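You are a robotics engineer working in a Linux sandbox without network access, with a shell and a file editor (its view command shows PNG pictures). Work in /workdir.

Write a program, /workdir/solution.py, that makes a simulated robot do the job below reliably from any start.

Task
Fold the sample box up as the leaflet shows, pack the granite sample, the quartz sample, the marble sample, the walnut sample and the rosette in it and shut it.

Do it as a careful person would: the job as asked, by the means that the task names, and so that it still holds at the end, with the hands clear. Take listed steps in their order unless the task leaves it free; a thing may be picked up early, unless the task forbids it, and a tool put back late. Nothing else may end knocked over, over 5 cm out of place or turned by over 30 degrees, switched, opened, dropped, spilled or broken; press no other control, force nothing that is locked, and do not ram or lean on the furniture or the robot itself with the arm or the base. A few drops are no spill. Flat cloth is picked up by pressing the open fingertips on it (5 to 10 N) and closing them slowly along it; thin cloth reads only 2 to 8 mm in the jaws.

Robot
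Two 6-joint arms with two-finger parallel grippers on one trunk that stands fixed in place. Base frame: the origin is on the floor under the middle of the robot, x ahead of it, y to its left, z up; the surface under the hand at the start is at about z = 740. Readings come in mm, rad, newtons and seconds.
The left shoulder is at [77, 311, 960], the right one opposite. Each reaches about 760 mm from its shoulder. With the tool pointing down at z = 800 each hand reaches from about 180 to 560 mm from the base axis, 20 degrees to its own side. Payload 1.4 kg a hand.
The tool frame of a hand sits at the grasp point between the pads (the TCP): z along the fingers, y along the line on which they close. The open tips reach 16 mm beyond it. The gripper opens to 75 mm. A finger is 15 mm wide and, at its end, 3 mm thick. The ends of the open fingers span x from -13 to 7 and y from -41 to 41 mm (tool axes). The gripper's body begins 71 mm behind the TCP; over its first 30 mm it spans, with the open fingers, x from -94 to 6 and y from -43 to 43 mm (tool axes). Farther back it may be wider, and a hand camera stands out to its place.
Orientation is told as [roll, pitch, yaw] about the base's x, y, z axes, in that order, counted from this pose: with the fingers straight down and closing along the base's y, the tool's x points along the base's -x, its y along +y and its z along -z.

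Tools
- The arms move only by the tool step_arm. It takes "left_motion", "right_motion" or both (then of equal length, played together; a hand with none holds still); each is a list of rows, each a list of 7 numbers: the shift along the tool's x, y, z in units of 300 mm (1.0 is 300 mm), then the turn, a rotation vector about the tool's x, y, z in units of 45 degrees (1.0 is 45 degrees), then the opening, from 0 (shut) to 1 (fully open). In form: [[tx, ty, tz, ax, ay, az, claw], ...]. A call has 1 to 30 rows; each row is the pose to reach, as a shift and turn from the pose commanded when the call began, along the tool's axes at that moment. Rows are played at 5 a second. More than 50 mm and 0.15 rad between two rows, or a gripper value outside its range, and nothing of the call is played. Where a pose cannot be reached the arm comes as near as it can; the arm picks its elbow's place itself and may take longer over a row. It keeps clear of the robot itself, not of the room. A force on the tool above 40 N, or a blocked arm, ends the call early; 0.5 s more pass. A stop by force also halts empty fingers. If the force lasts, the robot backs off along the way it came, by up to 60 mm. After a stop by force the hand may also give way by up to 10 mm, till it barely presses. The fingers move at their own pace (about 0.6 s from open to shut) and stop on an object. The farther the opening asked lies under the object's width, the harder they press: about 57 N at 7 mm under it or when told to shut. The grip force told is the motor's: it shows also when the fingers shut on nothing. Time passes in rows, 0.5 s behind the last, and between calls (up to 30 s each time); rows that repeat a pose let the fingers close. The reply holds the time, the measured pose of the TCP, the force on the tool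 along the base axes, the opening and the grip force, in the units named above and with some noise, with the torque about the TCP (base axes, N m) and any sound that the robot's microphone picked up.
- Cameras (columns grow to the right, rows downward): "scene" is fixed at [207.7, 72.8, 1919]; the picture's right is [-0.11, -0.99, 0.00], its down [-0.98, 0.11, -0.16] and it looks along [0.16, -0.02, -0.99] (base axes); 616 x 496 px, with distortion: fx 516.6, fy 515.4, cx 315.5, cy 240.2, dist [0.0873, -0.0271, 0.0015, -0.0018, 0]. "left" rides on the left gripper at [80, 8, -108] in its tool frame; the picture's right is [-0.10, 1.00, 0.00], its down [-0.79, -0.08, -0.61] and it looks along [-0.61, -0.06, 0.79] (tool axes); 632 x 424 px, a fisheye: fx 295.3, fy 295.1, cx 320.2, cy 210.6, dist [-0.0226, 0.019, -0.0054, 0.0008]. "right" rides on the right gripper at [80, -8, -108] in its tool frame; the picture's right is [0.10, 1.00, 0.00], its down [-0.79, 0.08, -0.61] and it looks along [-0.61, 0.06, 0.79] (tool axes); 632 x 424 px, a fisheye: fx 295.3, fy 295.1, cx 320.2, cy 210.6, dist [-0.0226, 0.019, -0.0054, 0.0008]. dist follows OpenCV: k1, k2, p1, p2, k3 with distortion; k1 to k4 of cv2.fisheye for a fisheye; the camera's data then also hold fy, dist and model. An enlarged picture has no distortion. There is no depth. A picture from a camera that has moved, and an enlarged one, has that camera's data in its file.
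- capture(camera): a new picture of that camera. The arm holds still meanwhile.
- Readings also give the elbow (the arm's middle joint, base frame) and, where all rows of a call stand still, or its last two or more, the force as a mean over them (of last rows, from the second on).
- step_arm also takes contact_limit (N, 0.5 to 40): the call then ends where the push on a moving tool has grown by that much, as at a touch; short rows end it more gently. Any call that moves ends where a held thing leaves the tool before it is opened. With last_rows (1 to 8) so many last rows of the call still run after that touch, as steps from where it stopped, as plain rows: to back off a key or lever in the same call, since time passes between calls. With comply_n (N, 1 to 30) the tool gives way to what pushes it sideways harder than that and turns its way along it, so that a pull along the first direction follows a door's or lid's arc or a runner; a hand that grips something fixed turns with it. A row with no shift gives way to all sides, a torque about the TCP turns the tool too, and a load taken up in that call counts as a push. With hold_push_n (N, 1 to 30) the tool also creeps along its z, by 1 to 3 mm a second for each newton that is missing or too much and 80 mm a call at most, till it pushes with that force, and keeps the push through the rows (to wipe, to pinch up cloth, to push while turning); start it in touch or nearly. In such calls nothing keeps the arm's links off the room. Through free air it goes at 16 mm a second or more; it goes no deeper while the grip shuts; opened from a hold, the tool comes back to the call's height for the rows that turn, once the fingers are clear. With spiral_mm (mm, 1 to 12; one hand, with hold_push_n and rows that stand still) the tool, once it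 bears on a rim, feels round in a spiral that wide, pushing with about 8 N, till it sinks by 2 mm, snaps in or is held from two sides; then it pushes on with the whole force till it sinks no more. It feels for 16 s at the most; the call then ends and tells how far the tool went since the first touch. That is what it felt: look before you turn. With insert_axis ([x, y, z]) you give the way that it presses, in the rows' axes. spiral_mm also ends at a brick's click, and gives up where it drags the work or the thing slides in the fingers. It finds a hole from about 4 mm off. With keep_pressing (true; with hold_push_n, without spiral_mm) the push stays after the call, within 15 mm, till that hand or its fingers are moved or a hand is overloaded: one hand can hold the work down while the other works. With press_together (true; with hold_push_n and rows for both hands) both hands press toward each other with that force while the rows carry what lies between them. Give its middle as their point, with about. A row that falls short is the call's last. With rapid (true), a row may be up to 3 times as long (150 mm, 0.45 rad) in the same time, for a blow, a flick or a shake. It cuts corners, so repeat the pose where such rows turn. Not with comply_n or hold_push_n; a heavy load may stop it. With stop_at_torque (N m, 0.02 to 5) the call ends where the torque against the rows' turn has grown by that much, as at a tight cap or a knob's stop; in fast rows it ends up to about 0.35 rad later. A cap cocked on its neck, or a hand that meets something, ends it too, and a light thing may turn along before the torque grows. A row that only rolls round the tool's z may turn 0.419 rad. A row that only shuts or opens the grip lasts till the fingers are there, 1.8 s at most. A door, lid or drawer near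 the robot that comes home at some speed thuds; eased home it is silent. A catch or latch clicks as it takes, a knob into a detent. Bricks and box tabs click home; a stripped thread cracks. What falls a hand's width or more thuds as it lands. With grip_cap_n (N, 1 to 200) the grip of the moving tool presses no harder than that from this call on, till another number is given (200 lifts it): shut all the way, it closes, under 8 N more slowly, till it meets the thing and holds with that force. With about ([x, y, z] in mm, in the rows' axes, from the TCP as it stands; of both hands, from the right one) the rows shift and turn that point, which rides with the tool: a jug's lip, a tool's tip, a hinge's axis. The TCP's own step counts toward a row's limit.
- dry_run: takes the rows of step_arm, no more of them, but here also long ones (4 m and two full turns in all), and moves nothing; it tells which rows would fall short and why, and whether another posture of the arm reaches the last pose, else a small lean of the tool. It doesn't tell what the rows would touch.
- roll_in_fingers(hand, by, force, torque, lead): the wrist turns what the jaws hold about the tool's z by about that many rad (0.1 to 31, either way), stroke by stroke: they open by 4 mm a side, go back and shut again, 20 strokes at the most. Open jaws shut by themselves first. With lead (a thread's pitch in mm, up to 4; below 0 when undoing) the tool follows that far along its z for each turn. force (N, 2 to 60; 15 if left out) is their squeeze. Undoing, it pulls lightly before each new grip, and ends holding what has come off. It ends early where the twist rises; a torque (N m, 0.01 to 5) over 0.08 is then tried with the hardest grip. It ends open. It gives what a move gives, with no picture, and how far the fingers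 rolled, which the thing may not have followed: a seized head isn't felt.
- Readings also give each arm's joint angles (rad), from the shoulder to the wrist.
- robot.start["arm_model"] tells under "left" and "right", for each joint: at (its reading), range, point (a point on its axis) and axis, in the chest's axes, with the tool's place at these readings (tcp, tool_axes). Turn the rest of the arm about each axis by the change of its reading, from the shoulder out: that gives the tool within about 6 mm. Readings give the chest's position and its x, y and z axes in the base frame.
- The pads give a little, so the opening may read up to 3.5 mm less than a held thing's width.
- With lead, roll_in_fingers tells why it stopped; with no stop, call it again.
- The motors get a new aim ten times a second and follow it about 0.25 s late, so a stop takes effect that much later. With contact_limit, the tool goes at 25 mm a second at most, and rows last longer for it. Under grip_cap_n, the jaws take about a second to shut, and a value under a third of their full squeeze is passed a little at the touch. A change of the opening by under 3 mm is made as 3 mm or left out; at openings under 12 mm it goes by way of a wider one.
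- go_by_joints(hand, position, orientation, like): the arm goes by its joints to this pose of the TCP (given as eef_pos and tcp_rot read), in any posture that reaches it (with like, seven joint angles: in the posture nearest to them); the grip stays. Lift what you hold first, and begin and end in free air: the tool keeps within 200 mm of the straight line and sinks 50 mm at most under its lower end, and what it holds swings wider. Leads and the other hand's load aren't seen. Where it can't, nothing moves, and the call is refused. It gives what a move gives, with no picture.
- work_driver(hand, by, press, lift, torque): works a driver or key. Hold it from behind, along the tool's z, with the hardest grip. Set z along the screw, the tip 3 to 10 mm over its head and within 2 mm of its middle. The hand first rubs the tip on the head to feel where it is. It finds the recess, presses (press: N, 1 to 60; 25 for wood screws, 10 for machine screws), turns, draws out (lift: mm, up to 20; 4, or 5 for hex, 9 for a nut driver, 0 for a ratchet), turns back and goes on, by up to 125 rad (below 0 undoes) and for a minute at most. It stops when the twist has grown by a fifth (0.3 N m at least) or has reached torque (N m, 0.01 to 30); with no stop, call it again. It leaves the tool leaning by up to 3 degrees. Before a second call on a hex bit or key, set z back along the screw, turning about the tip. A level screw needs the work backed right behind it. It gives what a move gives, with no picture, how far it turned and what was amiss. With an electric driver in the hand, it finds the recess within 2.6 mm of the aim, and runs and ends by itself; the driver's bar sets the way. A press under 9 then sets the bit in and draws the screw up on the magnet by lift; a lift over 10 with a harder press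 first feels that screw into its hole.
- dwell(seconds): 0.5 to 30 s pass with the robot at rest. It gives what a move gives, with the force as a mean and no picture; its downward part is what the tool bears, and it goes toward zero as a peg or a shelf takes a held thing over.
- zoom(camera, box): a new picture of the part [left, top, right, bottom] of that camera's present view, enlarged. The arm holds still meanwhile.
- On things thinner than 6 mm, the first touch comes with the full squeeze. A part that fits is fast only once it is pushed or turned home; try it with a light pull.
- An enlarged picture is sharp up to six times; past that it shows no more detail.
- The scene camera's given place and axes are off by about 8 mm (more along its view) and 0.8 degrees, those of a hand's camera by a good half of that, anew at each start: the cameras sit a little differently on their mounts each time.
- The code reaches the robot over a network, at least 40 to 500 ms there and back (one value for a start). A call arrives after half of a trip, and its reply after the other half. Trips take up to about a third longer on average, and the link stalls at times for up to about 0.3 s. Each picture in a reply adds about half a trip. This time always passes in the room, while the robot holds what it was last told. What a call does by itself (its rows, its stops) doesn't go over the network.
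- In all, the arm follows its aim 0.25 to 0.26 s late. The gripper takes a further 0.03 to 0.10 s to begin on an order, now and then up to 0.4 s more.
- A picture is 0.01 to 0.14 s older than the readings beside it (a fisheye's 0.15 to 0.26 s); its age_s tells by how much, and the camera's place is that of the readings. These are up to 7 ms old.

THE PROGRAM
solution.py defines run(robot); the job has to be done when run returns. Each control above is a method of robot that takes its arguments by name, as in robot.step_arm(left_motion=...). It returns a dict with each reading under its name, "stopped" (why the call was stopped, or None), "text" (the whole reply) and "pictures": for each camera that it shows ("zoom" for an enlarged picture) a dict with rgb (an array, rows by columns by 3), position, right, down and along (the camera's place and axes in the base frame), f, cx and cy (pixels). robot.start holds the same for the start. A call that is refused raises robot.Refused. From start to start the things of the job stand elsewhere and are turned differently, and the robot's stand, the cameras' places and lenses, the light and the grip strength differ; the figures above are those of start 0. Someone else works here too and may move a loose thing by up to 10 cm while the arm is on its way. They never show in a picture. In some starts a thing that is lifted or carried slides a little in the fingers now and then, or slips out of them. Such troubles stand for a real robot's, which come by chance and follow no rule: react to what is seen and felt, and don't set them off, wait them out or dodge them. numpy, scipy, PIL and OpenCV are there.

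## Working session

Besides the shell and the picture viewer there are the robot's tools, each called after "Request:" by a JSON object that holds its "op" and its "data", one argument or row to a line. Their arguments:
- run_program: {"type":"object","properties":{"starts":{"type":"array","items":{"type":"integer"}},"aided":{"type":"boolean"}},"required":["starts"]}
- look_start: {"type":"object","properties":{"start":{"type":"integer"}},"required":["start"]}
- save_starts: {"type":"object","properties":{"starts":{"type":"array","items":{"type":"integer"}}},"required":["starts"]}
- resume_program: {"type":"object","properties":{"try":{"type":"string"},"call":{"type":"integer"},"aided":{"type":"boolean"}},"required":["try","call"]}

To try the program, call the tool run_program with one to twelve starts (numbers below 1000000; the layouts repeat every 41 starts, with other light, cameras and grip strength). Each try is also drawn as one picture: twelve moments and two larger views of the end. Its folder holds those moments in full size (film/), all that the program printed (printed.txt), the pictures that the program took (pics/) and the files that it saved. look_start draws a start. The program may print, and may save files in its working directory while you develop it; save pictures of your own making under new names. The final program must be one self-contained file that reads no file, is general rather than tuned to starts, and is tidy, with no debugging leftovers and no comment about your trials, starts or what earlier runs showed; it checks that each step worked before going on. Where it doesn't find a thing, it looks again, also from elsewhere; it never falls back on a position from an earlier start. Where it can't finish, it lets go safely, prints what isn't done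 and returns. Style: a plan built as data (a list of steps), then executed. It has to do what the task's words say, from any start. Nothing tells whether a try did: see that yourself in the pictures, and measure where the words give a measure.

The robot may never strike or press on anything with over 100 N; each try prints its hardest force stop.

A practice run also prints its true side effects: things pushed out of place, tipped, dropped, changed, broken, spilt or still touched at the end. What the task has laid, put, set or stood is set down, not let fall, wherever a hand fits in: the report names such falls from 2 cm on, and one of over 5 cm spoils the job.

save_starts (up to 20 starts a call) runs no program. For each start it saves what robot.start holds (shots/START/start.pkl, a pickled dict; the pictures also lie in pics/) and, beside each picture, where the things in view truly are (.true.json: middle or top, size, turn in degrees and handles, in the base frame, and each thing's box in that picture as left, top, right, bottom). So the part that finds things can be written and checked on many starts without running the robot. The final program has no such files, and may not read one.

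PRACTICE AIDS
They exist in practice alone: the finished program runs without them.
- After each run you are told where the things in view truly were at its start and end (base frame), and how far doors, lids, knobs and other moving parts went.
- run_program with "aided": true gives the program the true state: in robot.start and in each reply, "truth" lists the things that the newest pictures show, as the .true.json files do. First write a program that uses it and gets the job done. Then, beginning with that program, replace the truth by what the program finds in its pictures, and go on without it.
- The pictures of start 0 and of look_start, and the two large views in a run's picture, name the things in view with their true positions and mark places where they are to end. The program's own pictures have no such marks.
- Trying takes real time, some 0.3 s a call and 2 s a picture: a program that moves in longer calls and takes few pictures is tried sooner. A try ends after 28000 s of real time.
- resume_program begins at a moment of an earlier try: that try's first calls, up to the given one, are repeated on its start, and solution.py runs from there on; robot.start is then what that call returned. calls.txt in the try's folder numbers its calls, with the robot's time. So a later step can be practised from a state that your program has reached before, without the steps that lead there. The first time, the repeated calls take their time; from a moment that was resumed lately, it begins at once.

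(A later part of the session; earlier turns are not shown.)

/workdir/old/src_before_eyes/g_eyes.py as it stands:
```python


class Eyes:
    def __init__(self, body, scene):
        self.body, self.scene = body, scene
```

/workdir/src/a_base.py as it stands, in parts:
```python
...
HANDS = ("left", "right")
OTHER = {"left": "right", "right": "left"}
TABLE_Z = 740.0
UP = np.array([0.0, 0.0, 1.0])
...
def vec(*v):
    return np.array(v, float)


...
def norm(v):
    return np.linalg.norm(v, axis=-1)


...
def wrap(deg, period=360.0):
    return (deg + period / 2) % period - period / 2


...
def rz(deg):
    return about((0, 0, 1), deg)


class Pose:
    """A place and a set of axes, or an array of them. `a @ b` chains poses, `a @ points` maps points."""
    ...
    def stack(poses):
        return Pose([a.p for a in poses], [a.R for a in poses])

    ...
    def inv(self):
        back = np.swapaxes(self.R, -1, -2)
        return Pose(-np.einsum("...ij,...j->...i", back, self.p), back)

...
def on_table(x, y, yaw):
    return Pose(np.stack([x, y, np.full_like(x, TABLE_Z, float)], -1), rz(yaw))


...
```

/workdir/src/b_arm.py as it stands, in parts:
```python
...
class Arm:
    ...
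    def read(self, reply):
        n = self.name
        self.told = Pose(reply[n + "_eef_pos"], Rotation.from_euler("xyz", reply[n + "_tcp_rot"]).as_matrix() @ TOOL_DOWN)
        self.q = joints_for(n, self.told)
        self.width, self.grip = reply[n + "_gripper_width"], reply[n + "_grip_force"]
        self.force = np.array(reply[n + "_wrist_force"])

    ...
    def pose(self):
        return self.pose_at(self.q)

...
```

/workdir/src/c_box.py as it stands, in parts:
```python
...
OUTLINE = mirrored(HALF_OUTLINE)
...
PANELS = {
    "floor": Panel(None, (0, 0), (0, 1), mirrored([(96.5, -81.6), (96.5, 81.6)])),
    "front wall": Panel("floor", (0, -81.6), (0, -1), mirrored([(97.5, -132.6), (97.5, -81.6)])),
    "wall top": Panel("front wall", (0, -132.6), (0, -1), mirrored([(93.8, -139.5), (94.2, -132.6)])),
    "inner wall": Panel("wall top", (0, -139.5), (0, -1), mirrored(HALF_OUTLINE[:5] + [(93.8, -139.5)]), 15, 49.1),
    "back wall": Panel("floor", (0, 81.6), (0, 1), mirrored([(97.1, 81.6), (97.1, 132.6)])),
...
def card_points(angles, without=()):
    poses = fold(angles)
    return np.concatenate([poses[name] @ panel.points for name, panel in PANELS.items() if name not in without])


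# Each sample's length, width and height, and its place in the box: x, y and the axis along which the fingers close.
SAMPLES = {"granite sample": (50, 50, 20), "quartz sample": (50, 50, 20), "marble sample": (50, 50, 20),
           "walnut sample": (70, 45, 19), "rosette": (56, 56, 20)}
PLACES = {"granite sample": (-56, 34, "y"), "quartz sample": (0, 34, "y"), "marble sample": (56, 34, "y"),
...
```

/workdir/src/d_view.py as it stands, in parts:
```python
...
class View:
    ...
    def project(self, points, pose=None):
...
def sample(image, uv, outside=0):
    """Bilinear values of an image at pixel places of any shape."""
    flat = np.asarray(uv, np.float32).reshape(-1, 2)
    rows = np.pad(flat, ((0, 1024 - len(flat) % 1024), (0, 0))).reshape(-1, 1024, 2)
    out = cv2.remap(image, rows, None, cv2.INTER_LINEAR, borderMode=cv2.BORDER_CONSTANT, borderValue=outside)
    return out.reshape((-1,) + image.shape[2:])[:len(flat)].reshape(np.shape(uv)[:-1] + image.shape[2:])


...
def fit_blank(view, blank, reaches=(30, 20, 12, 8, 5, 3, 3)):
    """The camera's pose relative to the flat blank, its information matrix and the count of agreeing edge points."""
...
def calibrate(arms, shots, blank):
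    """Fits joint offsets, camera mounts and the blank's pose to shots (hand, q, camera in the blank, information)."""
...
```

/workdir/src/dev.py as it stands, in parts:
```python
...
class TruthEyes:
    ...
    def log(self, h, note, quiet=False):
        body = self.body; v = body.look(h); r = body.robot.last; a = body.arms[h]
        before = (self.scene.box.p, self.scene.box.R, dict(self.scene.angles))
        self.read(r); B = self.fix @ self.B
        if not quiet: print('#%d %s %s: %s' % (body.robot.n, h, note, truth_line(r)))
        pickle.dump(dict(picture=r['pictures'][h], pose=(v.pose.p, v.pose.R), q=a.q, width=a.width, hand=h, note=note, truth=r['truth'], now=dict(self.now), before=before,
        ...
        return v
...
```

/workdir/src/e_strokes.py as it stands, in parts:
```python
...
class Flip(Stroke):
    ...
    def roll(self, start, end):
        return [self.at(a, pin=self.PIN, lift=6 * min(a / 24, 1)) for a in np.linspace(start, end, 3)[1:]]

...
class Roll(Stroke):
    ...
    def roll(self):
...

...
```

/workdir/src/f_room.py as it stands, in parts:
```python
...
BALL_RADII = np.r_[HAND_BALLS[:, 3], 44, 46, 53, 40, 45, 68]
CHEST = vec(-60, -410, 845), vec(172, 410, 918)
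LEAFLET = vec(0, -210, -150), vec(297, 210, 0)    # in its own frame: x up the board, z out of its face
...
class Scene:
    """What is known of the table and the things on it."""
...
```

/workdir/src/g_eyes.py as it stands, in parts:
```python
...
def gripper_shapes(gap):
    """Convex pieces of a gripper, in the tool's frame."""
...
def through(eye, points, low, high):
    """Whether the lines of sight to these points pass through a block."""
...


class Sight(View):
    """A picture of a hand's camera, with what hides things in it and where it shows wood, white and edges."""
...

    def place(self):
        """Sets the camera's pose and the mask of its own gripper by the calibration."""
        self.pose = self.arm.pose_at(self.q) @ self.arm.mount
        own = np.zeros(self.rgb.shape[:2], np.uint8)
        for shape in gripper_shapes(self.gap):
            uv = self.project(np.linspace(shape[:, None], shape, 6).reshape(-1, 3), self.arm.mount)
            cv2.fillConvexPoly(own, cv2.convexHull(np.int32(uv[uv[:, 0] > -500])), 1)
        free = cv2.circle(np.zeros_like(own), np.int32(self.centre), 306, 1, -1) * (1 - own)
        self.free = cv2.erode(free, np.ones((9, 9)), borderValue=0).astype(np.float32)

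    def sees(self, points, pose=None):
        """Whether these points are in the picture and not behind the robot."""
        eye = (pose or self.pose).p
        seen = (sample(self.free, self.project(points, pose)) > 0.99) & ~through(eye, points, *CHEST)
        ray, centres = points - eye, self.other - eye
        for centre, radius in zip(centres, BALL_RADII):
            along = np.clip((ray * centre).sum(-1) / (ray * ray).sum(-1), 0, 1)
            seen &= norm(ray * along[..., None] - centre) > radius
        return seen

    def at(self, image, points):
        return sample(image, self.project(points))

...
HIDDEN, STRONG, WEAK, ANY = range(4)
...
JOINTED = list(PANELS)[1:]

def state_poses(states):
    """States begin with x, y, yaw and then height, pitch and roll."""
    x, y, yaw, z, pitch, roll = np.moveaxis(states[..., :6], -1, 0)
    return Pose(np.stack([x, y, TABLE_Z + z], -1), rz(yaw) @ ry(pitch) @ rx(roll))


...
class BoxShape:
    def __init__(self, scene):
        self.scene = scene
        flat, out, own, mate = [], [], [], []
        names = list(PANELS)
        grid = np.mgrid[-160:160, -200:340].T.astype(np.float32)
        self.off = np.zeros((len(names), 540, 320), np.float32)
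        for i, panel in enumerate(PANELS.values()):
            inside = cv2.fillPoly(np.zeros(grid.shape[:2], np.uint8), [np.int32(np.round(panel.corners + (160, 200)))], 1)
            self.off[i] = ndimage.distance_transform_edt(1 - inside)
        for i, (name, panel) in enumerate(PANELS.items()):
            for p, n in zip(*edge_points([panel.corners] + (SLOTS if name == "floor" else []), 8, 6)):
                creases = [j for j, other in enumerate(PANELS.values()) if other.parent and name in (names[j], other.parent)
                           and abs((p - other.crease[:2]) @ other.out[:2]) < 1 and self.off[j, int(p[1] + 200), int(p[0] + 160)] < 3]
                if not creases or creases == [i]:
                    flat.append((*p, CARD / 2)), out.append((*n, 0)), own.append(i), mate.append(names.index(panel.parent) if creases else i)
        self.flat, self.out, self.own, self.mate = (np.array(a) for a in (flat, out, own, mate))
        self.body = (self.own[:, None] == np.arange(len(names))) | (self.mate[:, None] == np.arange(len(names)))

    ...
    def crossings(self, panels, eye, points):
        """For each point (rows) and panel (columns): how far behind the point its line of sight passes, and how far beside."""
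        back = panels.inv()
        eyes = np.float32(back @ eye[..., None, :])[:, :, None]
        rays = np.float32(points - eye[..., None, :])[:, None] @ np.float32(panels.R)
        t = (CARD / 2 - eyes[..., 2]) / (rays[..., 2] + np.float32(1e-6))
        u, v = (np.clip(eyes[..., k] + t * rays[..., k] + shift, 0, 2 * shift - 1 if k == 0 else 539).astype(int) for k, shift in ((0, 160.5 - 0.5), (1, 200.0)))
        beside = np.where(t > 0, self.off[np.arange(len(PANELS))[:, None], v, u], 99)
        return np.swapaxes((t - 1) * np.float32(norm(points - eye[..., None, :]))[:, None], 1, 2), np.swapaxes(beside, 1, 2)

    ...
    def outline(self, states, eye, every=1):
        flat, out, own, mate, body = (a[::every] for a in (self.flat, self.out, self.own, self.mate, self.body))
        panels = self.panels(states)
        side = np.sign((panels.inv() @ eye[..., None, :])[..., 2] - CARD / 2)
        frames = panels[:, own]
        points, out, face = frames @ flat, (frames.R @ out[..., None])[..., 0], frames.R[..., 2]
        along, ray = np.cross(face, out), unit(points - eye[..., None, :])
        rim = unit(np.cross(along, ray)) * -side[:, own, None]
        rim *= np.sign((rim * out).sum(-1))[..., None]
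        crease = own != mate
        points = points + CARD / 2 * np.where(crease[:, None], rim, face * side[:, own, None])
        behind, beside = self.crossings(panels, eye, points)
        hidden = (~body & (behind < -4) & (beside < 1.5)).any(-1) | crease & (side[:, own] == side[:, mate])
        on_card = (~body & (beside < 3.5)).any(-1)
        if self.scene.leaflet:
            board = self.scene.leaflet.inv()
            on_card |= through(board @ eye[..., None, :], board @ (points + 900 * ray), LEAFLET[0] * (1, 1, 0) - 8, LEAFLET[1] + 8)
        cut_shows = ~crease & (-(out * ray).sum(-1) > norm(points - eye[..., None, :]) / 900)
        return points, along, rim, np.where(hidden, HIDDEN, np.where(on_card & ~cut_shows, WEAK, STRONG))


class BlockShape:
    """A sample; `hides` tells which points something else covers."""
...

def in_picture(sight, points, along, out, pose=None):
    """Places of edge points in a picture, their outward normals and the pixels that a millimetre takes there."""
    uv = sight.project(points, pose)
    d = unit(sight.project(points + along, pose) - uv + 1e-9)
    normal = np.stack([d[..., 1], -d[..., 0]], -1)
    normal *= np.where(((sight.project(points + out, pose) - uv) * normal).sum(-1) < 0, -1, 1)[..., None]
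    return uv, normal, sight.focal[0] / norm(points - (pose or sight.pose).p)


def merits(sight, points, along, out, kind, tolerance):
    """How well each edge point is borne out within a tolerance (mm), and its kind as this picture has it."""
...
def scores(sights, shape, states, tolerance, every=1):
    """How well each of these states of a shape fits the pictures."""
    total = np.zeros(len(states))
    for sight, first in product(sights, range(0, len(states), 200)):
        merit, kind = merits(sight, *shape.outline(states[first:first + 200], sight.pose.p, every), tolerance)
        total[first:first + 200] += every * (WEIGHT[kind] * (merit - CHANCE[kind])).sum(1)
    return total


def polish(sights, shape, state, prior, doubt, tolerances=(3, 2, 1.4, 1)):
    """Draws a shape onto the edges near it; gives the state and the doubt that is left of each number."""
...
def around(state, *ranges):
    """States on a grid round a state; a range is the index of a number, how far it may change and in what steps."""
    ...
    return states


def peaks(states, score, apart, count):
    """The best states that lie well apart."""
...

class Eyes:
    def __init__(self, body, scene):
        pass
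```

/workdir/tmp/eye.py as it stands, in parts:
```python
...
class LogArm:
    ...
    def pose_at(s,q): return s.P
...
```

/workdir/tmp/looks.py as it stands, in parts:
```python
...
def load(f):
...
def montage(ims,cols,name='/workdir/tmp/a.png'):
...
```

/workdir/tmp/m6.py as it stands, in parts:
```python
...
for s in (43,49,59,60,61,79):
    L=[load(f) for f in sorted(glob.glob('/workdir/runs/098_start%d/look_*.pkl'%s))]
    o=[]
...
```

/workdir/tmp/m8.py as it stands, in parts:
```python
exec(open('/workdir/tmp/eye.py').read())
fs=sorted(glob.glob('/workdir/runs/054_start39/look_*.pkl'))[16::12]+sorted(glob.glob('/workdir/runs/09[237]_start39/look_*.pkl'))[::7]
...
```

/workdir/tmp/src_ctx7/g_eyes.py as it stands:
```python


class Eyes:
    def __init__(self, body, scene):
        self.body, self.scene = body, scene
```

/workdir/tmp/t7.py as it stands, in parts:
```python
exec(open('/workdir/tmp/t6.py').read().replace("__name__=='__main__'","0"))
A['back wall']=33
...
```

View /workdir/tmp/a.png

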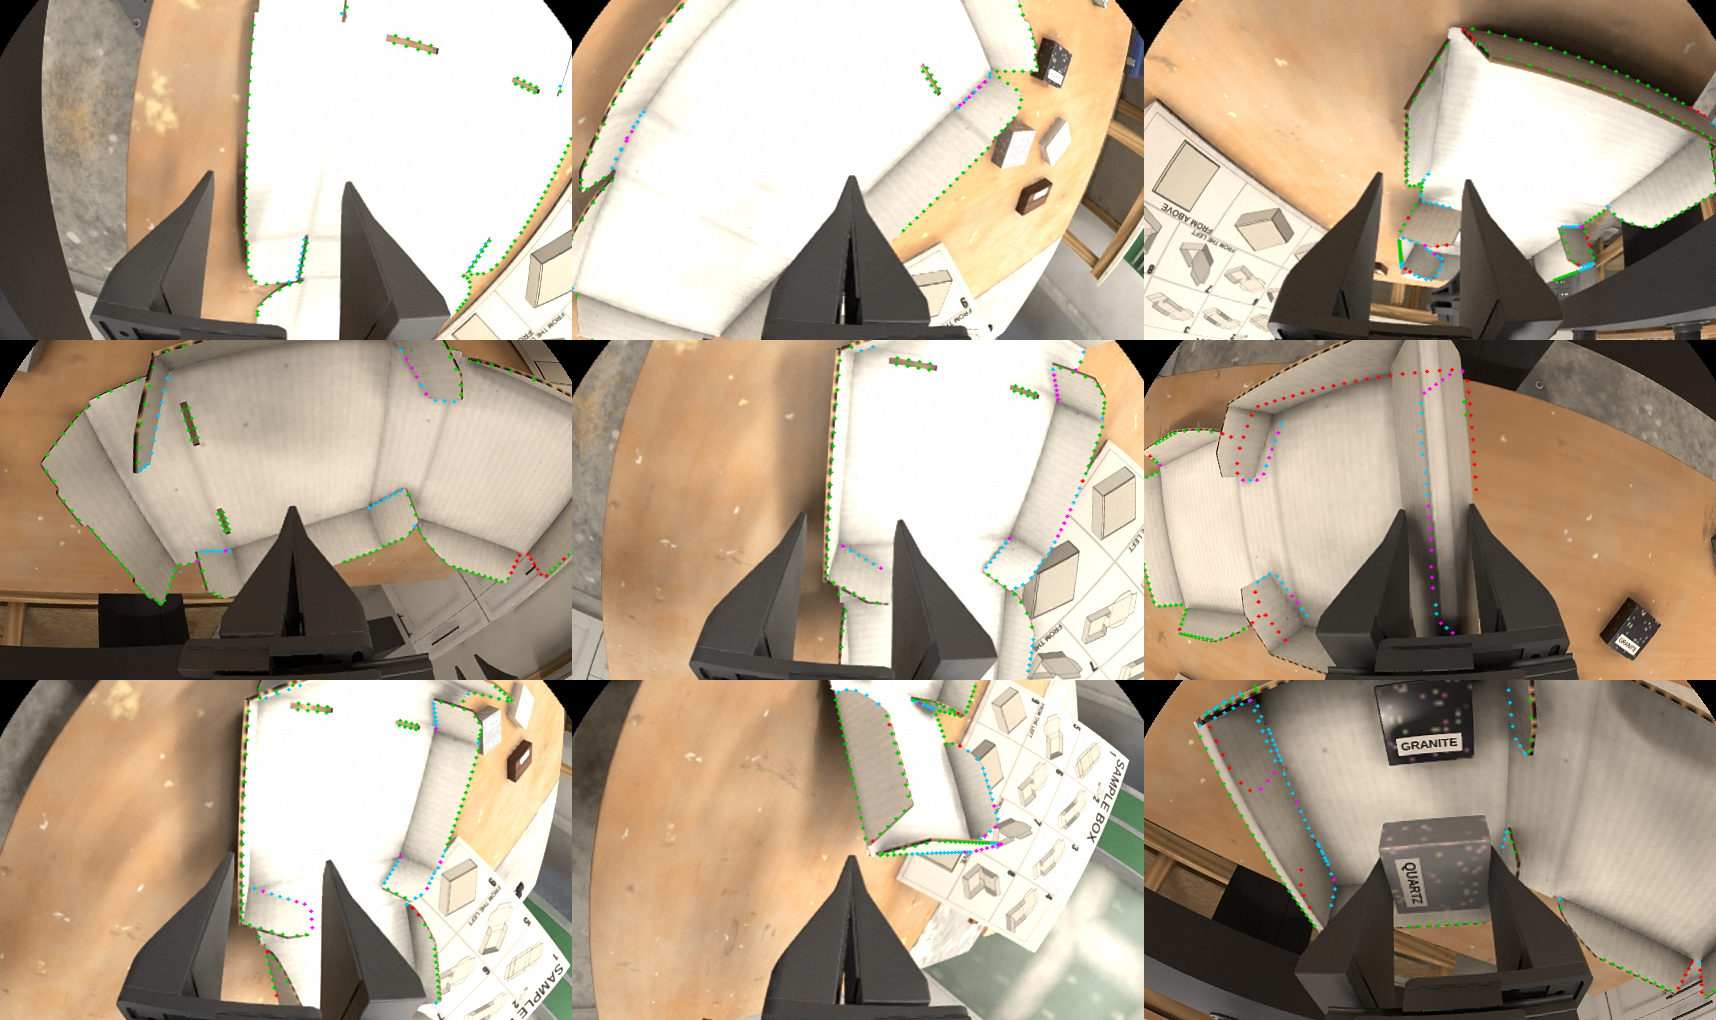

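```bash
cd /workdir && python3 - <<'EOF'
s=open('src/g_eyes.py').read()
def rep(a,b,cnt=1):
    global s
    assert s.count(a)>=1,a
    s=s.replace(a,b) if cnt==0 else s.replace(a,b,cnt)
a=s.index('    def place(self):'); b=s.index('    def at(self, image')
s=s[:a]+'''    def place(self):
        """Sets the camera's pose and the mask of the arms by the calibration."""
        self.pose = self.arm.pose_at(self.q) @ self.arm.mount
        self.free = self.past_gripper(self.gap)
        for uv, far, radius in zip(self.project(self.other), norm(self.other - self.pose.p), BALL_RADII):
            if uv[0] > -500:
                cv2.circle(self.free, np.int32(uv), int(1.1 * self.focal[0] * np.arcsin(min(radius / far, 1))), 0, -1)

    def past_gripper(self, gap):
        own = np.zeros(self.rgb.shape[:2], np.uint8)
        for shape in gripper_shapes(gap):
            uv = self.project(np.linspace(shape[:, None], shape, 6).reshape(-1, 3), self.arm.mount)
            cv2.fillConvexPoly(own, cv2.convexHull(np.int32(uv[uv[:, 0] > -500])), 1)
        free = cv2.circle(np.zeros_like(own), np.int32(self.centre), 306, 1, -1) * (1 - own)
        return cv2.erode(free, np.ones((9, 9)), borderValue=0).astype(np.float32)

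    def sees(self, points):
        """Whether these points are in the picture and not behind the robot."""
        return (self.at(self.free, points) > 0.99) & ~through(self.pose.p, points, *CHEST)

'''+s[b:]
rep("(behind < -4) & (beside < 1.5)","(behind < -2.5) & (beside < 1.5)")
rep('''        u, v = (np.clip(eyes[..., k] + t * rays[..., k] + shift, 0, 2 * shift - 1 if k == 0 else 539).astype(int) for k, shift in ((0, 160.5 - 0.5), (1, 200.0)))
''','''        u, v = (np.clip(eyes[..., k] + t * rays[..., k] + (160.5, 200.5)[k], 0, (319, 539)[k]).astype(int) for k in (0, 1))
''')
rep('''        grid = np.mgrid[-160:160, -200:340].T.astype(np.float32)
''','')
rep("np.zeros(grid.shape[:2], np.uint8)","np.zeros((540, 320), np.uint8)")
rep('''        if self.scene.leaflet:
            board = self.scene.leaflet.inv()
            on_card |= through(board @ eye[..., None, :], board @ (points + 900 * ray), LEAFLET[0] * (1, 1, 0) - 8, LEAFLET[1] + 8)
''','''        on_card |= on_leaflet(self.scene, eye[..., None, :], points + 900 * ray)
''')
rep('''def state_poses(states):''','''def on_leaflet(scene, eye, points):
    board = scene.leaflet.inv()
    return through(board @ eye, board @ points, LEAFLET[0] * (1, 1, 0) - 8, LEAFLET[1] + 8)


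def state_poses(states):''')
rep('''def in_picture(sight, points, along, out, pose=None):''','''class Rigid:
    """A shape that is moved as a whole, and so looks as it does in one state."""

    def __init__(self, shape, state):
        self.shape, self.state = shape, state

    def outline(self, states, eye, every=1):
        points, along, out, kind = (a[0] for a in self.shape.outline(self.state[None], eye, every))
        move, seen = state_poses(states) @ state_poses(self.state).inv(), kind != HIDDEN
        turn = Pose(0 * move.p, move.R)
        return move.spread(points[seen]), turn.spread(along[seen]), turn.spread(out[seen]), np.tile(kind[seen], (len(states), 1))


def in_picture(sight, points, along, out):''')
rep("sight.project(points, pose)","sight.project(points)"); rep("points + along, pose)","points + along)"); rep("points + out, pose)","points + out)"); rep("(pose or sight.pose).p","sight.pose.p")
s=s[:s.index('class Eyes:')]+'''def unlikely(change, doubt):
    """What a change costs in score; it grows slowly, as things are sometimes moved far."""
    return 2 * np.log1p((change / doubt) ** 2)


def borne_out(sights, shape, state):
    """The merit of each edge point that must show, and whether it is in view, for each picture."""
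    found = [merits(sight, *shape.outline(state[None], sight.pose.p), 1.6) for sight in sights]
    shown = np.array([np.isin(kind[0], (STRONG, ANY)) for _, kind in found])
    return np.array([merit[0] for merit, _ in found]) * shown, shown


# -------------------------------------------------------- finding the things

CELL = 5.0
FIELD = np.stack(np.meshgrid(np.arange(0, 1100, CELL), np.arange(-900, 700, CELL), [TABLE_Z], indexing="ij"), -1)[:, :, 0]


def find_blank(sights):
    """The pose of the flat blank and the shots of it, or None."""
    seen = np.array([sight.sees(FIELD) for sight in sights])
    evidence = sum(sight.at(sight.white - sight.table, FIELD) * s for sight, s in zip(sights, seen)) / (0.5 + seen.sum(0))
    states, score = [], []
    for yaw in range(0, 360, 5):
        inside = cv2.fillPoly(np.zeros((161, 161), np.float32), [np.int32(np.round(OUTLINE @ rz(yaw)[:2, :2].T / CELL + 80))[:, ::-1]], 1)
        ring = cv2.dilate(inside, np.ones((13, 13))) - inside
        fit = cv2.filter2D(np.float32(evidence), -1, inside / inside.sum() - ring / ring.sum(), borderType=cv2.BORDER_CONSTANT)
        states.append((*FIELD[np.unravel_index(fit.argmax(), fit.shape)][:2], yaw, 0, 0, 0)), score.append(fit.max())
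    tries = []
    for state in peaks(np.array(states), np.array(score), (40, 20), 4):
        fits = [(sight, *fit_blank(sight, state_poses(state))) for sight in sights]
        tries.append([fit for fit in fits if fit[3] > 60])
    fits = max(tries, key=lambda fits: sum(fit[3] for fit in fits))
    if sum(fit[3] for fit in fits) < 170:
        return None
    sight, camera = max(fits, key=lambda fit: fit[3])[:2]
    place = sight.pose @ camera.inv()
    return on_table(*place.p[:2], place.yaw()), [(sight.arm.name, sight.q, camera, H) for sight, camera, H, _ in fits]


def find_leaflet(sights, hides):
    """The pose of the leaflet, a pale board that leans back with wood before and beside its foot."""
    across = np.linspace(-195, 195, 9)
    inside = np.array([(x, y, 0) for x in (15, 60) for y in across] + [(x, y, 0) for x in (35, 85, 110) for y in (-198, 198)])
    beside = np.array([(x, y, 0) for x in (10, 35, 60, 85, 110) for y in (-224, 224)] + [(-10, y, 17) for y in across])
    points, sign = np.r_[inside, beside], np.r_[np.ones(len(inside)), -np.ones(len(beside))]
    state = vec(700, -100, 0, 0, -60, 0)
    for ranges in ((0, 250, 12), (1, 300, 12), (2, 15, 5)), ((0, 16, 4), (1, 16, 4), (2, 5, 1)):
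        states = around(state, *ranges)
        places, score = state_poses(states).spread(points), 0
        for sight in sights:
            table = sight.at(sight.table, places)
            known = sight.sees(places) & ~hides(sight, places)
            score = score + (known * np.where(sign > 0, 0.5 * sight.at(sight.white, places) - table, table - 0.5)).sum(1)
        state = states[score.argmax()]
    return state_poses(state)


def map_table(sights, hides):
    """The corners of the table top: the rectangle that holds the most wood and the least else."""
    evidence = -0.01 + sum((sight.at(sight.table, FIELD) - 0.55) * (sight.sees(FIELD) & ~hides(sight, FIELD)) for sight in sights)
    spans = [slice(None), slice(None)]
    for axis in (1, 0, 1, 0):
        total = np.r_[0, np.cumsum((evidence[spans[0]] if axis else evidence[:, spans[1]].T).sum(0))]
        spans[axis] = slice(*np.unravel_index(np.triu(total - total[:, None]).argmax(), (len(total),) * 2))
    top = FIELD[spans[0], spans[1]]
    return top[0, 0, :2], top[-1, -1, :2]


def find_lumps(sights, hides, corners):
    """The middles of the things of a sample's size that lie on the table."""
    points = FIELD + 16 * UP
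    on_top = ((points[..., :2] > corners[0]) & (points[..., :2] < corners[1])).all(-1)
    seen = np.array([on_top & sight.sees(points) & ~hides(sight, points) for sight in sights], np.float32)
    other = sum((1 - sight.at(sight.table, points)) * s for sight, s in zip(sights, seen))
    radius = CELL * norm(np.moveaxis(np.mgrid[-13:14, -13:14], 0, -1))

    def share(where):
        return cv2.filter2D(other, -1, np.float32(where / where.sum())) / (0.15 + cv2.filter2D(seen.sum(0), -1, np.float32(where / where.sum())))

    fit = (share(radius < 24) - share((radius > 50) & (radius < 62))) * on_top
    return FIELD[(fit > 0.33) & (fit == ndimage.maximum_filter(fit, 15))][:, :2]


def fit_block(sights, shape, state, far, turn):
    """A sample near a state: its state, its score and the share of its edges that is borne out."""
    states = around(state, (0, far, 3), (1, far, 3), (2, turn, 5))
    state = states[scores(sights, shape, states, 3).argmax()]
    state = polish(sights, shape, state, state, vec(10, 10, 15, 1, 0.3, 0.3))[0]
    merit, shown = borne_out(sights, shape, state)
    return state, scores(sights, shape, state[None], 1.6)[0], merit.sum() / (3 + shown.sum())


def top_colour(sights, pose):
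    """The colour of a sample's top against the table's: logarithms of its brightness and of its shares of green and blue."""
    points = pose @ np.array([(x, y, 20) for x, y in product(np.linspace(-17, 17, 7), repeat=2)])
    colours = np.concatenate([(sight.at(sight.rgb, points)[sight.sees(points)] + 2.0) / sight.wood for sight in sights])
    red, green, blue = np.log(colours).T
    return np.median([green, green - red, blue - red], 1)


def follow_box(sights, shape, prior, doubt, wide):
    """Fits the box to pictures; gives its state, the doubt that is left and the share of its edges that is borne out."""
    starts = [prior]
    if wide:
        states = around(prior, (0, 144, 12), (1, 144, 12), (2, 45, 5))
        card = card_points(dict(zip(JOINTED, prior[6:])))
        places = state_poses(states).spread(card[::len(card) // 110])
        fit = sum((s.at(s.free * (s.white - 2 * s.table), places) * ~on_leaflet(shape.scene, s.pose.p, places + 2 * (places - s.pose.p))).sum(1) for s in sights)
        starts += peaks(states, fit, (25, 11), 5)
    found = []
    for start in starts:
        states = around(start, (0, 20, 4), (1, 20, 4), (2, 6, 2))
        fit = scores(sights, Rigid(shape, start), states, 3, 2) - unlikely(states[:, :3] - prior[:3], doubt[:3]).sum(1)
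        found.append((fit.max(), states[fit.argmax()]))
    best = None
    for rough, state in sorted(found, key=lambda f: -f[0])[:2]:
        if best and (rough < 0.6 * max(f[0] for f in found) or norm(state[:2] - best[1][:2]) < 6):
            break
        state, left = settle_box(sights, shape, state, prior, doubt, wide)
        score = scores(sights, shape, state[None], 1.6)[0] - unlikely(state - prior, doubt).sum()
        best = (score, state, left) if best is None or score > best[0] else best
    merit, shown = borne_out(sights, shape, best[1])
    return best[1], best[2], merit.sum() / (5 + shown.sum())


FOLLOWS = {"back wall": "lid", "lid": "lid flap", "front wall": "wall top", "wall top": "inner wall"}


def settle_box(sights, shape, state, prior, doubt, wide):
    """Tries each doubtful crease at all its angles and draws the whole onto the edges."""
    spread = np.zeros(len(state))

    def drawn(state):
        return polish(sights, shape, state, np.where(np.abs(state - prior) > 2 * doubt, state, prior), doubt)

    state, left = drawn(state)
    for _ in range(2 if wide else 0):
        merit, shown = (a.sum(0) for a in borne_out(sights, shape, state))
        amiss = np.bincount(shape.own, 0.5 * shown - merit, len(PANELS))[1:] > 1
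        amiss = {name for name, bad in zip(JOINTED, amiss) if bad}
        for _ in range(3):
            amiss |= {PANELS[name].parent for name in amiss if name != "floor"}
        for i, name in enumerate(JOINTED, 6):
            if name not in amiss and doubt[i] < 6:
                continue
            angles = np.r_[state[i], np.arange(-60 if name == "lid" else -4, 160 if "lid " in name else 126, 1.5)]
            states = np.tile(state, (len(angles), 1))
            states[:, i] = angles
            if name in FOLLOWS:
                level = states.copy()
                level[:, 6 + JOINTED.index(FOLLOWS[name])] -= angles - state[i]
                states = np.r_[states, level]
            fit = scores(sights, shape, states, 2.2) - unlikely(states - prior, doubt).sum(1)
            state, weight = states[fit.argmax()], np.exp((fit - fit.max()) / 1.2)
            spread[i] = np.sqrt(np.average((states[:, i] - state[i]) ** 2, weights=weight))
        state, left = drawn(state)
    return state, np.minimum(np.maximum(left, spread), np.maximum(doubt, np.abs(state - prior)))
'''
open('src/g_eyes.py','w').write(s)
EOF
cat > tmp/m9.py <<'EOF'
exec(open('/workdir/tmp/eye.py').read())
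class RArm(Arm):
    def __init__(s,name,d): s.name,s.offset=name,np.zeros(6); s.mount_told=s.mount=Pose(*d['tools'][name][:2]).inv()@Pose(*d['pose'])
def replay(s):
    L=[load(f) for f in sorted(glob.glob('/workdir/runs/098_start%d/look_*.pkl'%s))]
    arms={h:RArm(h,next(d for d in L if d['hand']==h)) for h in HANDS}; S=[]
    for d in L:
        for h in HANDS: arms[h].q=d['tools'][h][3]; arms[h].width=d['tools'][h][2]
        S.append(Sight(d['picture'],arms[d['hand']],arms[OTHER[d['hand']]]))
    return L,arms,S
if __name__=='__main__':
  ims=[]
  for s in (43,49,59,60,61,79):
    L,arms,S=replay(s); t=time.time(); sc=Scene(arms); shape=BoxShape(sc)
    blank,shots=find_blank(S[:4]); t1=time.time(); B=L[0]['B']
    def on_blank(sight,points):
        e=sight.pose.p; hit=blank.inv()@(e+(points-e)*((TABLE_Z+3-e[2])/(points[...,2:]-e[2])))
        return sample(shape.off.min(0),hit[...,:2]+(160,200),99)<12
    rough=find_leaflet(S[:4],on_blank); t2=time.time()
    print(s,'blank',blank.p-B.p,wrap(blank.yaw()-B.yaw()),len(shots),'leaflet',rough.p,rough.yaw(),'%.1f %.1f'%(t1-t,t2-t1))
    for v in S[4:]:
        cam,H,n=fit_blank(v,blank)
        if n>60: shots.append((v.arm.name,v.q,cam,H))
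    blank,miss=calibrate(arms,shots,blank); fix=blank@B.inv()
    for v in S: v.place()
    sc.leaflet=find_leaflet(S[:4],on_blank)
    hides=lambda v,p: on_blank(v,p)|on_leaflet(sc,v.pose.p,p)
    t=time.time(); corners=map_table(S,hides); lumps=find_lumps(S,hides,corners)
    print('   cal',blank.p-B.p,'miss',miss.max().round(1),'leaflet',sc.leaflet.p,sc.leaflet.yaw(),'table',corners,len(lumps),'%.1f'%(time.time()-t))
    T={t['name']:t for d in L for t in d['truth']}; im=[v.rgb[...,::-1].copy() for v in S[:4]]
    for p in lumps:
        n=min(SAMPLES,key=lambda n:norm(T[n]['centre'][:2]-p)); P=fix@on_table(*T[n]['centre'][:2],T[n]['yaw']); t=time.time()
        near=sorted([v for v in S if v.sees(vec(*p,760)+np.array([(-35,0,0),(35,0,0),(0,35,0),(0,-35,0)])).all()],key=lambda v:norm(v.pose.p-vec(*p,760)))[:4]
        r=[fit_block(near,BlockShape(k),vec(*p,0,0,0,0),9,90 if k[0]=='w' else 45) for k in ('quartz sample','walnut sample','rosette')]; b=r[{'w':1,'r':2}.get(n[0],0)]
        print('     ',n[:7],len(near),p-P.p[:2],b[0][:2]-P.p[:2],'%.1f'%wrap(b[0][2]-P.yaw(),90),np.array([x[1] for x in r]),'%.2f'%b[2],(100*top_colour(near,state_poses(b[0]))).round(),'%.1f'%(time.time()-t))
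    for v,i in zip(S[1:3],im[1:3]):
        c=np.array([(corners[a][0],corners[b][1],TABLE_Z) for a,b in ((0,0),(0,1),(1,1),(1,0))]); l=sc.leaflet@np.array([(0,-210,0),(0,210,0),(297,210,0),(297,-210,0)])
        for q in (c,l):
            for u in v.project(np.linspace(q,np.roll(q,1,0),60).reshape(-1,3)): cv2.circle(i,np.int32(u),1,(0,0,255),-1)
        for u in v.project(np.c_[lumps,np.full(len(lumps),756)]): cv2.circle(i,np.int32(u),3,(255,0,0),-1)
        ims.append(cv2.resize(i,None,fx=.66,fy=.66,interpolation=cv2.INTER_AREA))
  montage(ims,4)
EOF
python3 tmp/m9.py
```

```text
43 blank [ -4.5 -12.6   0. ] -2.052218403101989 4 leaflet [ 710. -116.  740.] -7.0 0.7 0.9
   cal [ 2.7 -2.9  0.5] miss 4.0 leaflet [ 730. -104.  740.] -7.999999999999998 table (array([ 300., -820.]), array([985., 365.])) 19 0.8
      walnut  2 [-80.3 135.8] [-71.5 133.7] 12.8 [-0.1  1.6  0.4] 0.30 [-42.  12.  31.] 0.4
      quartz  3 [-193.1 -847.1] [-197.6 -827.3] -30.8 [-18.5 -18.2 -18.9] 0.12 [ 3. 16. 41.] 0.5
      granite 4 [-6.1 -8.2] [ 0.3 -0.5] -0.4 [46.7 23.1 14. ] 0.68 [-25.  21.  52.] 0.8
      walnut  4 [-15.3 -14.2] [ -3.6 -14.3] -4.9 [13.9 20.9 14. ] 0.53 [-36.  -1.  15.] 0.8
      rosette 4 [ 7.8 -2.1] [-0.6 -3.2] -0.9 [34.3 15.2 43.2] 0.69 [46. 26. 57.] 0.8
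      marble  4 [ 2.7 -6.1] [1.8 1.9] -0.5 [47.4 20.4 27.3] 0.67 [33. 28. 55.] 0.8
      quartz  4 [ 1.9 -2.1] [1.4 1.5] 0.3 [58.6 29.1 32.6] 0.76 [23. 22. 54.] 0.8
      quartz  3 [   6.9 -547.1] [   3.8 -557.6] -18.5 [-7.  -7.9 -6.9] 0.31 [41. 22. 50.] 0.6
      quartz  4 [  61.9 -497.1] [  71.  -506.7] -3.3 [-5.7 -7.3 -9.5] 0.33 [18.  6. 17.] 0.8
      marble  4 [157.7  83.9] [154.2  94.2] -25.1 [ -9.  -10.4 -12.8] 0.20 [-43.  10.  19.] 0.8
      quartz  4 [ 186.9 -337.1] [ 195.3 -339.3] -7.3 [-6.  -2.6 -1.4] 0.22 [30. 18. 46.] 0.8
      quartz  4 [ 216.9 -147.1] [ 205.5 -136.6] 39.6 [ -9.9  -5.4 -11.4] 0.15 [23. 17. 42.] 0.8
      quartz  4 [226.9 -22.1] [215.5 -12.2] -32.6 [-0.3  2.5 -3.9] 0.28 [17. 17. 42.] 0.8
      marble  4 [257.7  83.9] [268.2  92.9] -12.3 [-11.2 -13.  -12.2] 0.21 [-23.  15.  33.] 0.7
      marble  4 [367.7  83.9] [360.   76.9] -13.2 [-18.  -15.4 -15. ] 0.18 [-11.  16.  37.] 0.7
      quartz  4 [ 436.9 -652.1] [ 435.  -639.1] 13.0 [-9.9 -6.  -8.8] 0.24 [21. 21. 47.] 0.7
      quartz  4 [ 451.9 -487.1] [ 445.8 -476.3] 4.3 [-8.6 -5.5 -7.7] 0.24 [20. 20. 47.] 0.7
      marble  4 [462.7 -71.1] [464.8 -62.4] -8.0 [-12.1 -12.3 -11.1] 0.20 [36. 17. 43.] 0.7
      marble  4 [462.7   8.9] [455.9  10.1] -26.0 [-8.5 -8.  -9.8] 0.25 [22. 18. 41.] 0.7
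49 blank [ 2.8 -5.8  0. ] -1.297477346207188 4 leaflet [ 786. -260.  740.] -3.0000000000000004 0.7 0.8
   cal [-4.9  3.2  0.2] miss 6.3 leaflet [ 758. -188.  740.] -4.999999999999999 table (array([ 295., -765.]), array([980., 425.])) 20 0.6
      walnut  4 [-243.9 -430. ] [-249.6 -420.5] -8.0 [-9.2 -2.3 -4.2] 0.24 [17. 20. 47.] 0.9
      marble  1 [-212.1  169.9] [-217.8  169.2] 38.8 [ 0.6  2.6 -0.3] 0.33 [-14.  19.  45.] 0.2
      granite 1 [-355.8 -816.7] [-355.2 -809.3] 28.9 [-1.7  0.2 -1.2] 0.25 [-8.  6. 15.] 0.2
      quartz  4 [-140.3   85.1] [-135.9   92. ] 39.4 [-10.8 -12.  -10. ] 0.17 [-25.  15.  32.] 0.7
      marble  4 [-7.1 -0.1] [-4.1  3.6] -0.6 [45.8 19.3 22.9] 0.66 [34. 27. 52.] 0.8
      walnut  4 [-18.9 -25. ] [-10.2  -9.2] 2.9 [14.7 22.  16.6] 0.54 [-36.  -3.  15.] 0.8
      quartz  4 [-0.3  0.1] [-6.2  3.9] 1.1 [41.9 19.5 27.1] 0.69 [28. 20. 49.] 0.7
      rosette 4 [-10.1   2.2] [-5.1 -1. ] -0.1 [23.  17.4 41.6] 0.67 [50. 18. 43.] 0.8
      granite 4 [-15.8  -1.7] [-3.4  2.2] 1.7 [24.4 18.5  8.5] 0.51 [-38.  19.  51.] 0.8
      quartz  4 [154.7  85.1] [144.2  80.8] 1.8 [-13.2 -14.7 -14. ] 0.18 [-32.   9.  19.] 0.7
      granite 4 [  84.2 -406.7] [  91.9 -400.4] -15.0 [-6.4 -3.4 -3.7] 0.17 [11. 17. 40.] 0.8
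      granite 4 [  89.2 -306.7] [ 100.7 -297.7] -33.3 [-8.8 -7.1 -2. ] 0.17 [24. 17. 42.] 0.8
      granite 3 [  99.2 -111.7] [ 107.7 -108. ] -16.4 [-2.7 -3.9 -2. ] 0.19 [25. 18. 44.] 0.5
      granite 4 [174.2 -66.7] [159.9 -76.9] -5.3 [-5.6 -9.1 -5.2] 0.23 [17. 17. 40.] 0.7
      granite 2 [ 284.2 -736.7] [ 288.4 -726.5] 5.6 [-7.3 -3.7 -5.9] 0.11 [27. 17. 41.] 0.4
      granite 2 [ 289.2 -561.7] [ 280.9 -571.1] 18.2 [-6.9 -4.8 -7.3] 0.17 [15. 18. 44.] 0.4
      granite 2 [294.2  93.3] [306.4 110.8] 44.9 [ 0.3  0.8 -1.5] 0.37 [25. 18. 43.] 0.4
      rosette 4 [309.9 202.2] [312.2 217.7] 41.3 [-17.9 -16.9 -15.6] 0.16 [-28.  20.  46.] 0.7
      granite 3 [299.2  -6.7] [294.6  -3.3] -5.2 [-10.9  -8.1  -9.6] 0.12 [29. 17. 38.] 0.5
      rosette 4 [314.9 117.2] [312.3 109. ] 17.5 [-7.9 -5.7 -6.3] 0.27 [22. 21. 50.] 0.7
59 blank [-4.8 -4.3  0. ] 1.332584795962589 4 leaflet [ 738. -188.  740.] 7.0 0.7 0.8
   cal [-1.1  8.9  0.3] miss 5.1 leaflet [ 702. -184.  740.] 7.999999999999998 table (array([ 250., -715.]), array([935., 485.])) 18 0.8
      walnut  3 [-74.  260.3] [-79.8 259.8] 5.0 [-0.5  0.   2.5] 0.29 [-51.  17.  41.] 0.6
      granite 4 [-0.9 -5.5] [-0.6 -2. ] -1.1 [56.5 32.5 26.4] 0.76 [-67.  22.  54.] 0.9
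      walnut  4 [  1.  -19.7] [ -1.1 -22.5] -5.8 [13.5 21.  17.3] 0.49 [-21.  -1.   9.] 0.8
      rosette 4 [-120.4  158.1] [-109.8  170.2] 27.0 [1.2 5.  2.3] 0.38 [-36.  15.  39.] 0.7
      marble  4 [-3.2 -4.6] [-2.3 -0.3] 0.6 [45.5 24.3 29.2] 0.65 [36. 29. 56.] 0.8
      rosette 4 [-5.4 -1.9] [-4.7 -4.9] -0.6 [42.2 32.1 49.7] 0.76 [51. 23. 54.] 0.8
      rosette 4 [164.6 188.1] [170.5 190. ] -3.0 [-10.2  -2.   -8.5] 0.21 [-32.  11.  23.] 0.7
      quartz  4 [ -11.1 -200.3] [  -2.2 -206.3] 31.3 [ 2.8 -0.   5.2] 0.27 [31. 18. 43.] 0.9
      quartz  4 [-6.1  4.7] [-2.7  3.5] 0.7 [39.1 25.1 22.1] 0.60 [29. 21. 49.] 0.8
      quartz  4 [  53.9 -535.3] [  60.9 -524.1] 43.7 [-10.6  -5.4 -11.3] 0.15 [10. 18. 38.] 0.8
      quartz  4 [ 63.9 279.7] [ 56.  279.3] -32.7 [-1.9  2.1 -3.3] 0.27 [-30.   9.  23.] 0.7
      quartz  4 [  98.9 -175.3] [  95.8 -165.9] -29.1 [-3.8  0.8 -3.9] 0.31 [31. 20. 43.] 0.8
      quartz  1 [ 173.9 -865.3] [ 183.6 -871. ] -37.4 [-3.  -1.1 -3.1] 0.09 [34. 20. 47.] 0.2
      quartz  4 [ 243.9 -700.3] [ 235.4 -707.4] 7.5 [-20.  -14.  -15.2] 0.13 [27. 19. 43.] 0.7
      quartz  4 [ 243.9 -145.3] [ 253.3 -144.8] -19.0 [0.5 1.8 3.8] 0.38 [16. 19. 44.] 0.7
      quartz  4 [248.9 -30.3] [238.  -35.7] 1.4 [-10.5  -6.3  -9.6] 0.23 [29. 18. 41.] 0.7
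      quartz  3 [ 253.9 -795.3] [ 267.1 -791.3] 40.0 [-4.  -4.  -4.6] 0.27 [32. 19. 43.] 0.5
      quartz  4 [253.9 194.7] [259.2 177.8] 16.1 [ 1.4  0.3 -2.5] 0.34 [30. 20. 48.] 0.7
60 blank [ -8.3 -10.7   0. ] -0.016283153073743506 3 leaflet [ 562. -112.  740.] -6.000000000000001 0.7 0.8
   cal [ 4.6 -4.2  0.1] miss 4.6 leaflet [ 594. -148.  740.] -7.0 table (array([ 155., -870.]), array([840., 310.])) 22 0.6
      rosette 1 [-61.3 -67.1] [-55.2 -59.1] -7.2 [5.  2.6 3.1] 0.36 [-220.   14.   35.] 0.2
      rosette 4 [ -31.3 -372.1] [ -35.  -363.7] -24.0 [0.6 0.1 0.2] 0.33 [ 4. 17. 42.] 0.9
      rosette 2 [ 3.7 -2.1] [-1.3  1.3] 0.1 [16.2 15.2 24.4] 0.71 [37. 21. 49.] 0.4
      walnut  3 [-0.2  2.5] [-2.5  1.9] -0.9 [23.6 29.5  5.5] 0.56 [-36.   3.  25.] 0.6
      granite 2 [-136.6  121.6] [-127.8  132.8] 26.2 [-3.4 -1.9 -5.8] 0.22 [-26.  17.  40.] 0.4
      quartz  4 [-0.8 -2.4] [0.6 2.1] -0.2 [51.5 20.  31.6] 0.67 [41. 21. 53.] 0.8
      marble  4 [ 0.2 -6.4] [-0.8  2.1] -0.1 [44.5 20.9 18.5] 0.62 [41. 25. 56.] 0.8
      granite 4 [-1.6 -3.4] [-1.   3.5] 0.6 [32.5 11.5  9. ] 0.55 [-0. 20. 52.] 0.8
      quartz  4 [ 209.2 -302.4] [ 219.3 -293.7] -35.8 [-0.5 -3.8 -2.1] 0.21 [28. 18. 45.] 0.8
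      quartz  4 [ 214.2 -257.4] [ 222.7 -248.7] 23.5 [-9.5 -9.7  4. ] 0.13 [18. 17. 37.] 0.8
      quartz  4 [ 224.2 -177.4] [ 232.8 -188.5] -31.0 [-0.8  0.6 -8. ] 0.21 [29. 17. 42.] 0.8
      quartz  4 [239.2  32.6] [237.4  42.3] 1.1 [-11.2 -10.9 -13.4] 0.15 [20. 17. 41.] 0.8
      granite 4 [ 243.4 -133.4] [ 232.  -143.5] 43.5 [ -9.8 -12.6 -14. ] 0.22 [16. 18. 42.] 0.7
      quartz  4 [ 314.2 -317.4] [ 306.8 -311.7] 37.1 [-16.9 -18.6 -14.8] 0.16 [30. 17. 41.] 0.8
      quartz  3 [ 334.2 -827.4] [ 342.8 -818.8] 6.4 [-18.4 -12.1 -15.5] 0.04 [ 6. 17. 41.] 0.5
      granite 4 [ 318.4 -153.4] [ 314.3 -147.1] 9.7 [-10.6 -10.9  -8.5] 0.29 [30. 19. 45.] 0.7
      granite 4 [353.4 121.6] [362.3 116.4] -14.1 [-12.2 -11.6 -13.1] 0.24 [-6. 18. 40.] 0.7
      quartz  4 [ 429.2 -397.4] [ 429.7 -387.7] 29.8 [-15.4  -4.4 -11.1] 0.20 [28. 18. 43.] 0.7
      quartz  3 [ 439.2 -507.4] [ 434.6 -514.9] -22.9 [-5.3 -3.3 -3.6] 0.23 [28. 19. 44.] 0.5
      quartz  4 [ 439.2 -292.4] [ 443.6 -303.7] 0.1 [ 0.8  2.1 -1.1] 0.42 [18. 17. 41.] 0.8
      quartz  1 [ 454.2 -697.4] [ 438.9 -693.1] -24.0 [-1.6  0.3 -1.2] 0.22 [33. 18. 44.] 0.2
      granite 4 [398.4  41.6] [408.7  50. ] -21.1 [ -9.4 -11.5 -13.4] 0.26 [20. 19. 46.] 0.7
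61 blank [11.1  9.4  0. ] -1.9135317872628264 4 leaflet [ 570. -144.  740.] 9.0 0.7 0.8
   cal [-2.7 -0.8  0.2] miss 3.9 leaflet [ 562. -148.  740.] 12.000000000000002 table (array([ 145., -725.]), array([840., 470.])) 27 0.6
      walnut  2 [ -50.3 -706.9] [ -55.4 -697.9] 4.8 [-4.3 -2.9 -3.9] 0.28 [-3. 19. 46.] 0.4
      rosette 1 [-82.9 145. ] [-88.6 151.8] -15.6 [ 2.3 -0.1  2.6] 0.43 [-77.  20.  52.] 0.2
      walnut  2 [ -35.3 -166.9] [ -26.8 -176.8] 35.3 [8.7 6.5 8.1] 0.44 [13. 20. 46.] 0.5
      walnut  3 [ -30.3 -536.9] [ -24.7 -542.8] 35.9 [0.9 2.2 0.7] 0.44 [ 2. 20. 49.] 0.6
      walnut  2 [-5.3 -1.9] [1.9 2.9] -0.5 [10.6 29.8 13.2] 0.73 [-67.  -6.   5.] 0.4
      rosette 2 [-32.9 175. ] [-24.4 171.5] 16.7 [1.2 2.9 1.5] 0.32 [-69.   7.  14.] 0.4
      granite 4 [-251.4 -838.8] [-255.5 -836. ] -34.8 [-16.4 -16.3 -15.9] 0.20 [-3. 21. 49.] 0.7
      rosette 2 [ 2.1 -5. ] [2.8 0.1] -1.1 [18.  12.7 28.6] 0.79 [40. 21. 49.] 0.4
      quartz  4 [ 3.7 -5.2] [2.7 1.4] -0.8 [48.4 26.  20.3] 0.71 [22. 22. 53.] 0.8
      rosette 2 [ 62.1 175. ] [ 70.8 182.8] 20.7 [5.3 5.4 2.1] 0.34 [-56.  29.  74.] 0.4
      marble  4 [3.  0.6] [3.4 2.8] -1.1 [40.6 20.1 19. ] 0.61 [31. 30. 55.] 0.8
      marble  3 [ 68.  220.6] [ 77.7 215. ] -11.8 [-1.6 -1.3 -2.6] 0.36 [-30.  -0.  -5.] 0.5
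      granite 4 [-1.4 -3.8] [1.2 0.9] 0.3 [37.5 20.7 23.5] 0.59 [-46.  22.  56.] 0.8
      marble  4 [173.  220.6] [179.  216.1] 13.7 [-7.3 -6.2 -2. ] 0.27 [-64.   1.   3.] 0.7
      granite 4 [ 68.6 -93.8] [ 58.6 -94.4] -1.4 [-4.   2.5 -1.4] 0.27 [18. 17. 42.] 0.8
      granite 2 [  98.6 -233.8] [ 108.  -224.6] -2.1 [3.3 3.4 3. ] 0.39 [-25.  17.  39.] 0.4
      granite 4 [113.6 -73.8] [104.7 -80.1] 25.5 [-2.1 -1.4  1.2] 0.28 [ 3. 18. 41.] 0.8
      granite 4 [ 118.6 -333.8] [ 126.1 -343.2] 9.7 [ 0.5  2.5 -2.9] 0.26 [22. 18. 42.] 0.8
      granite 4 [ 133.6 -428.8] [ 123.3 -439. ] -23.6 [-11.7  -7.2 -12.5] 0.16 [ 9. 17. 40.] 0.8
      granite 3 [213.6 -63.8] [205.6 -54.7] 25.0 [-0.1  2.5 -0.9] 0.41 [27. 19. 46.] 0.6Traceback (most recent call last):
  File "/workdir/tmp/m9.py", line 35, in <module>
    print('     ',n[:7],len(near),p-P.p[:2],b[0][:2]-P.p[:2],'%.1f'%wrap(b[0][2]-P.yaw(),90),np.array([x[1] for x in r]),'%.2f'%b[2],(100*top_colour(near,state_poses(b[0]))).round(),'%.1f'%(time.time()-t))
                                                                                                                                          ~~~~~~~~~~^^^^^^^^^^^^^^^^^^^^^^^^
  File "<string>", line 1803, in top_colour
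ValueError: need at least one array to concatenate
```

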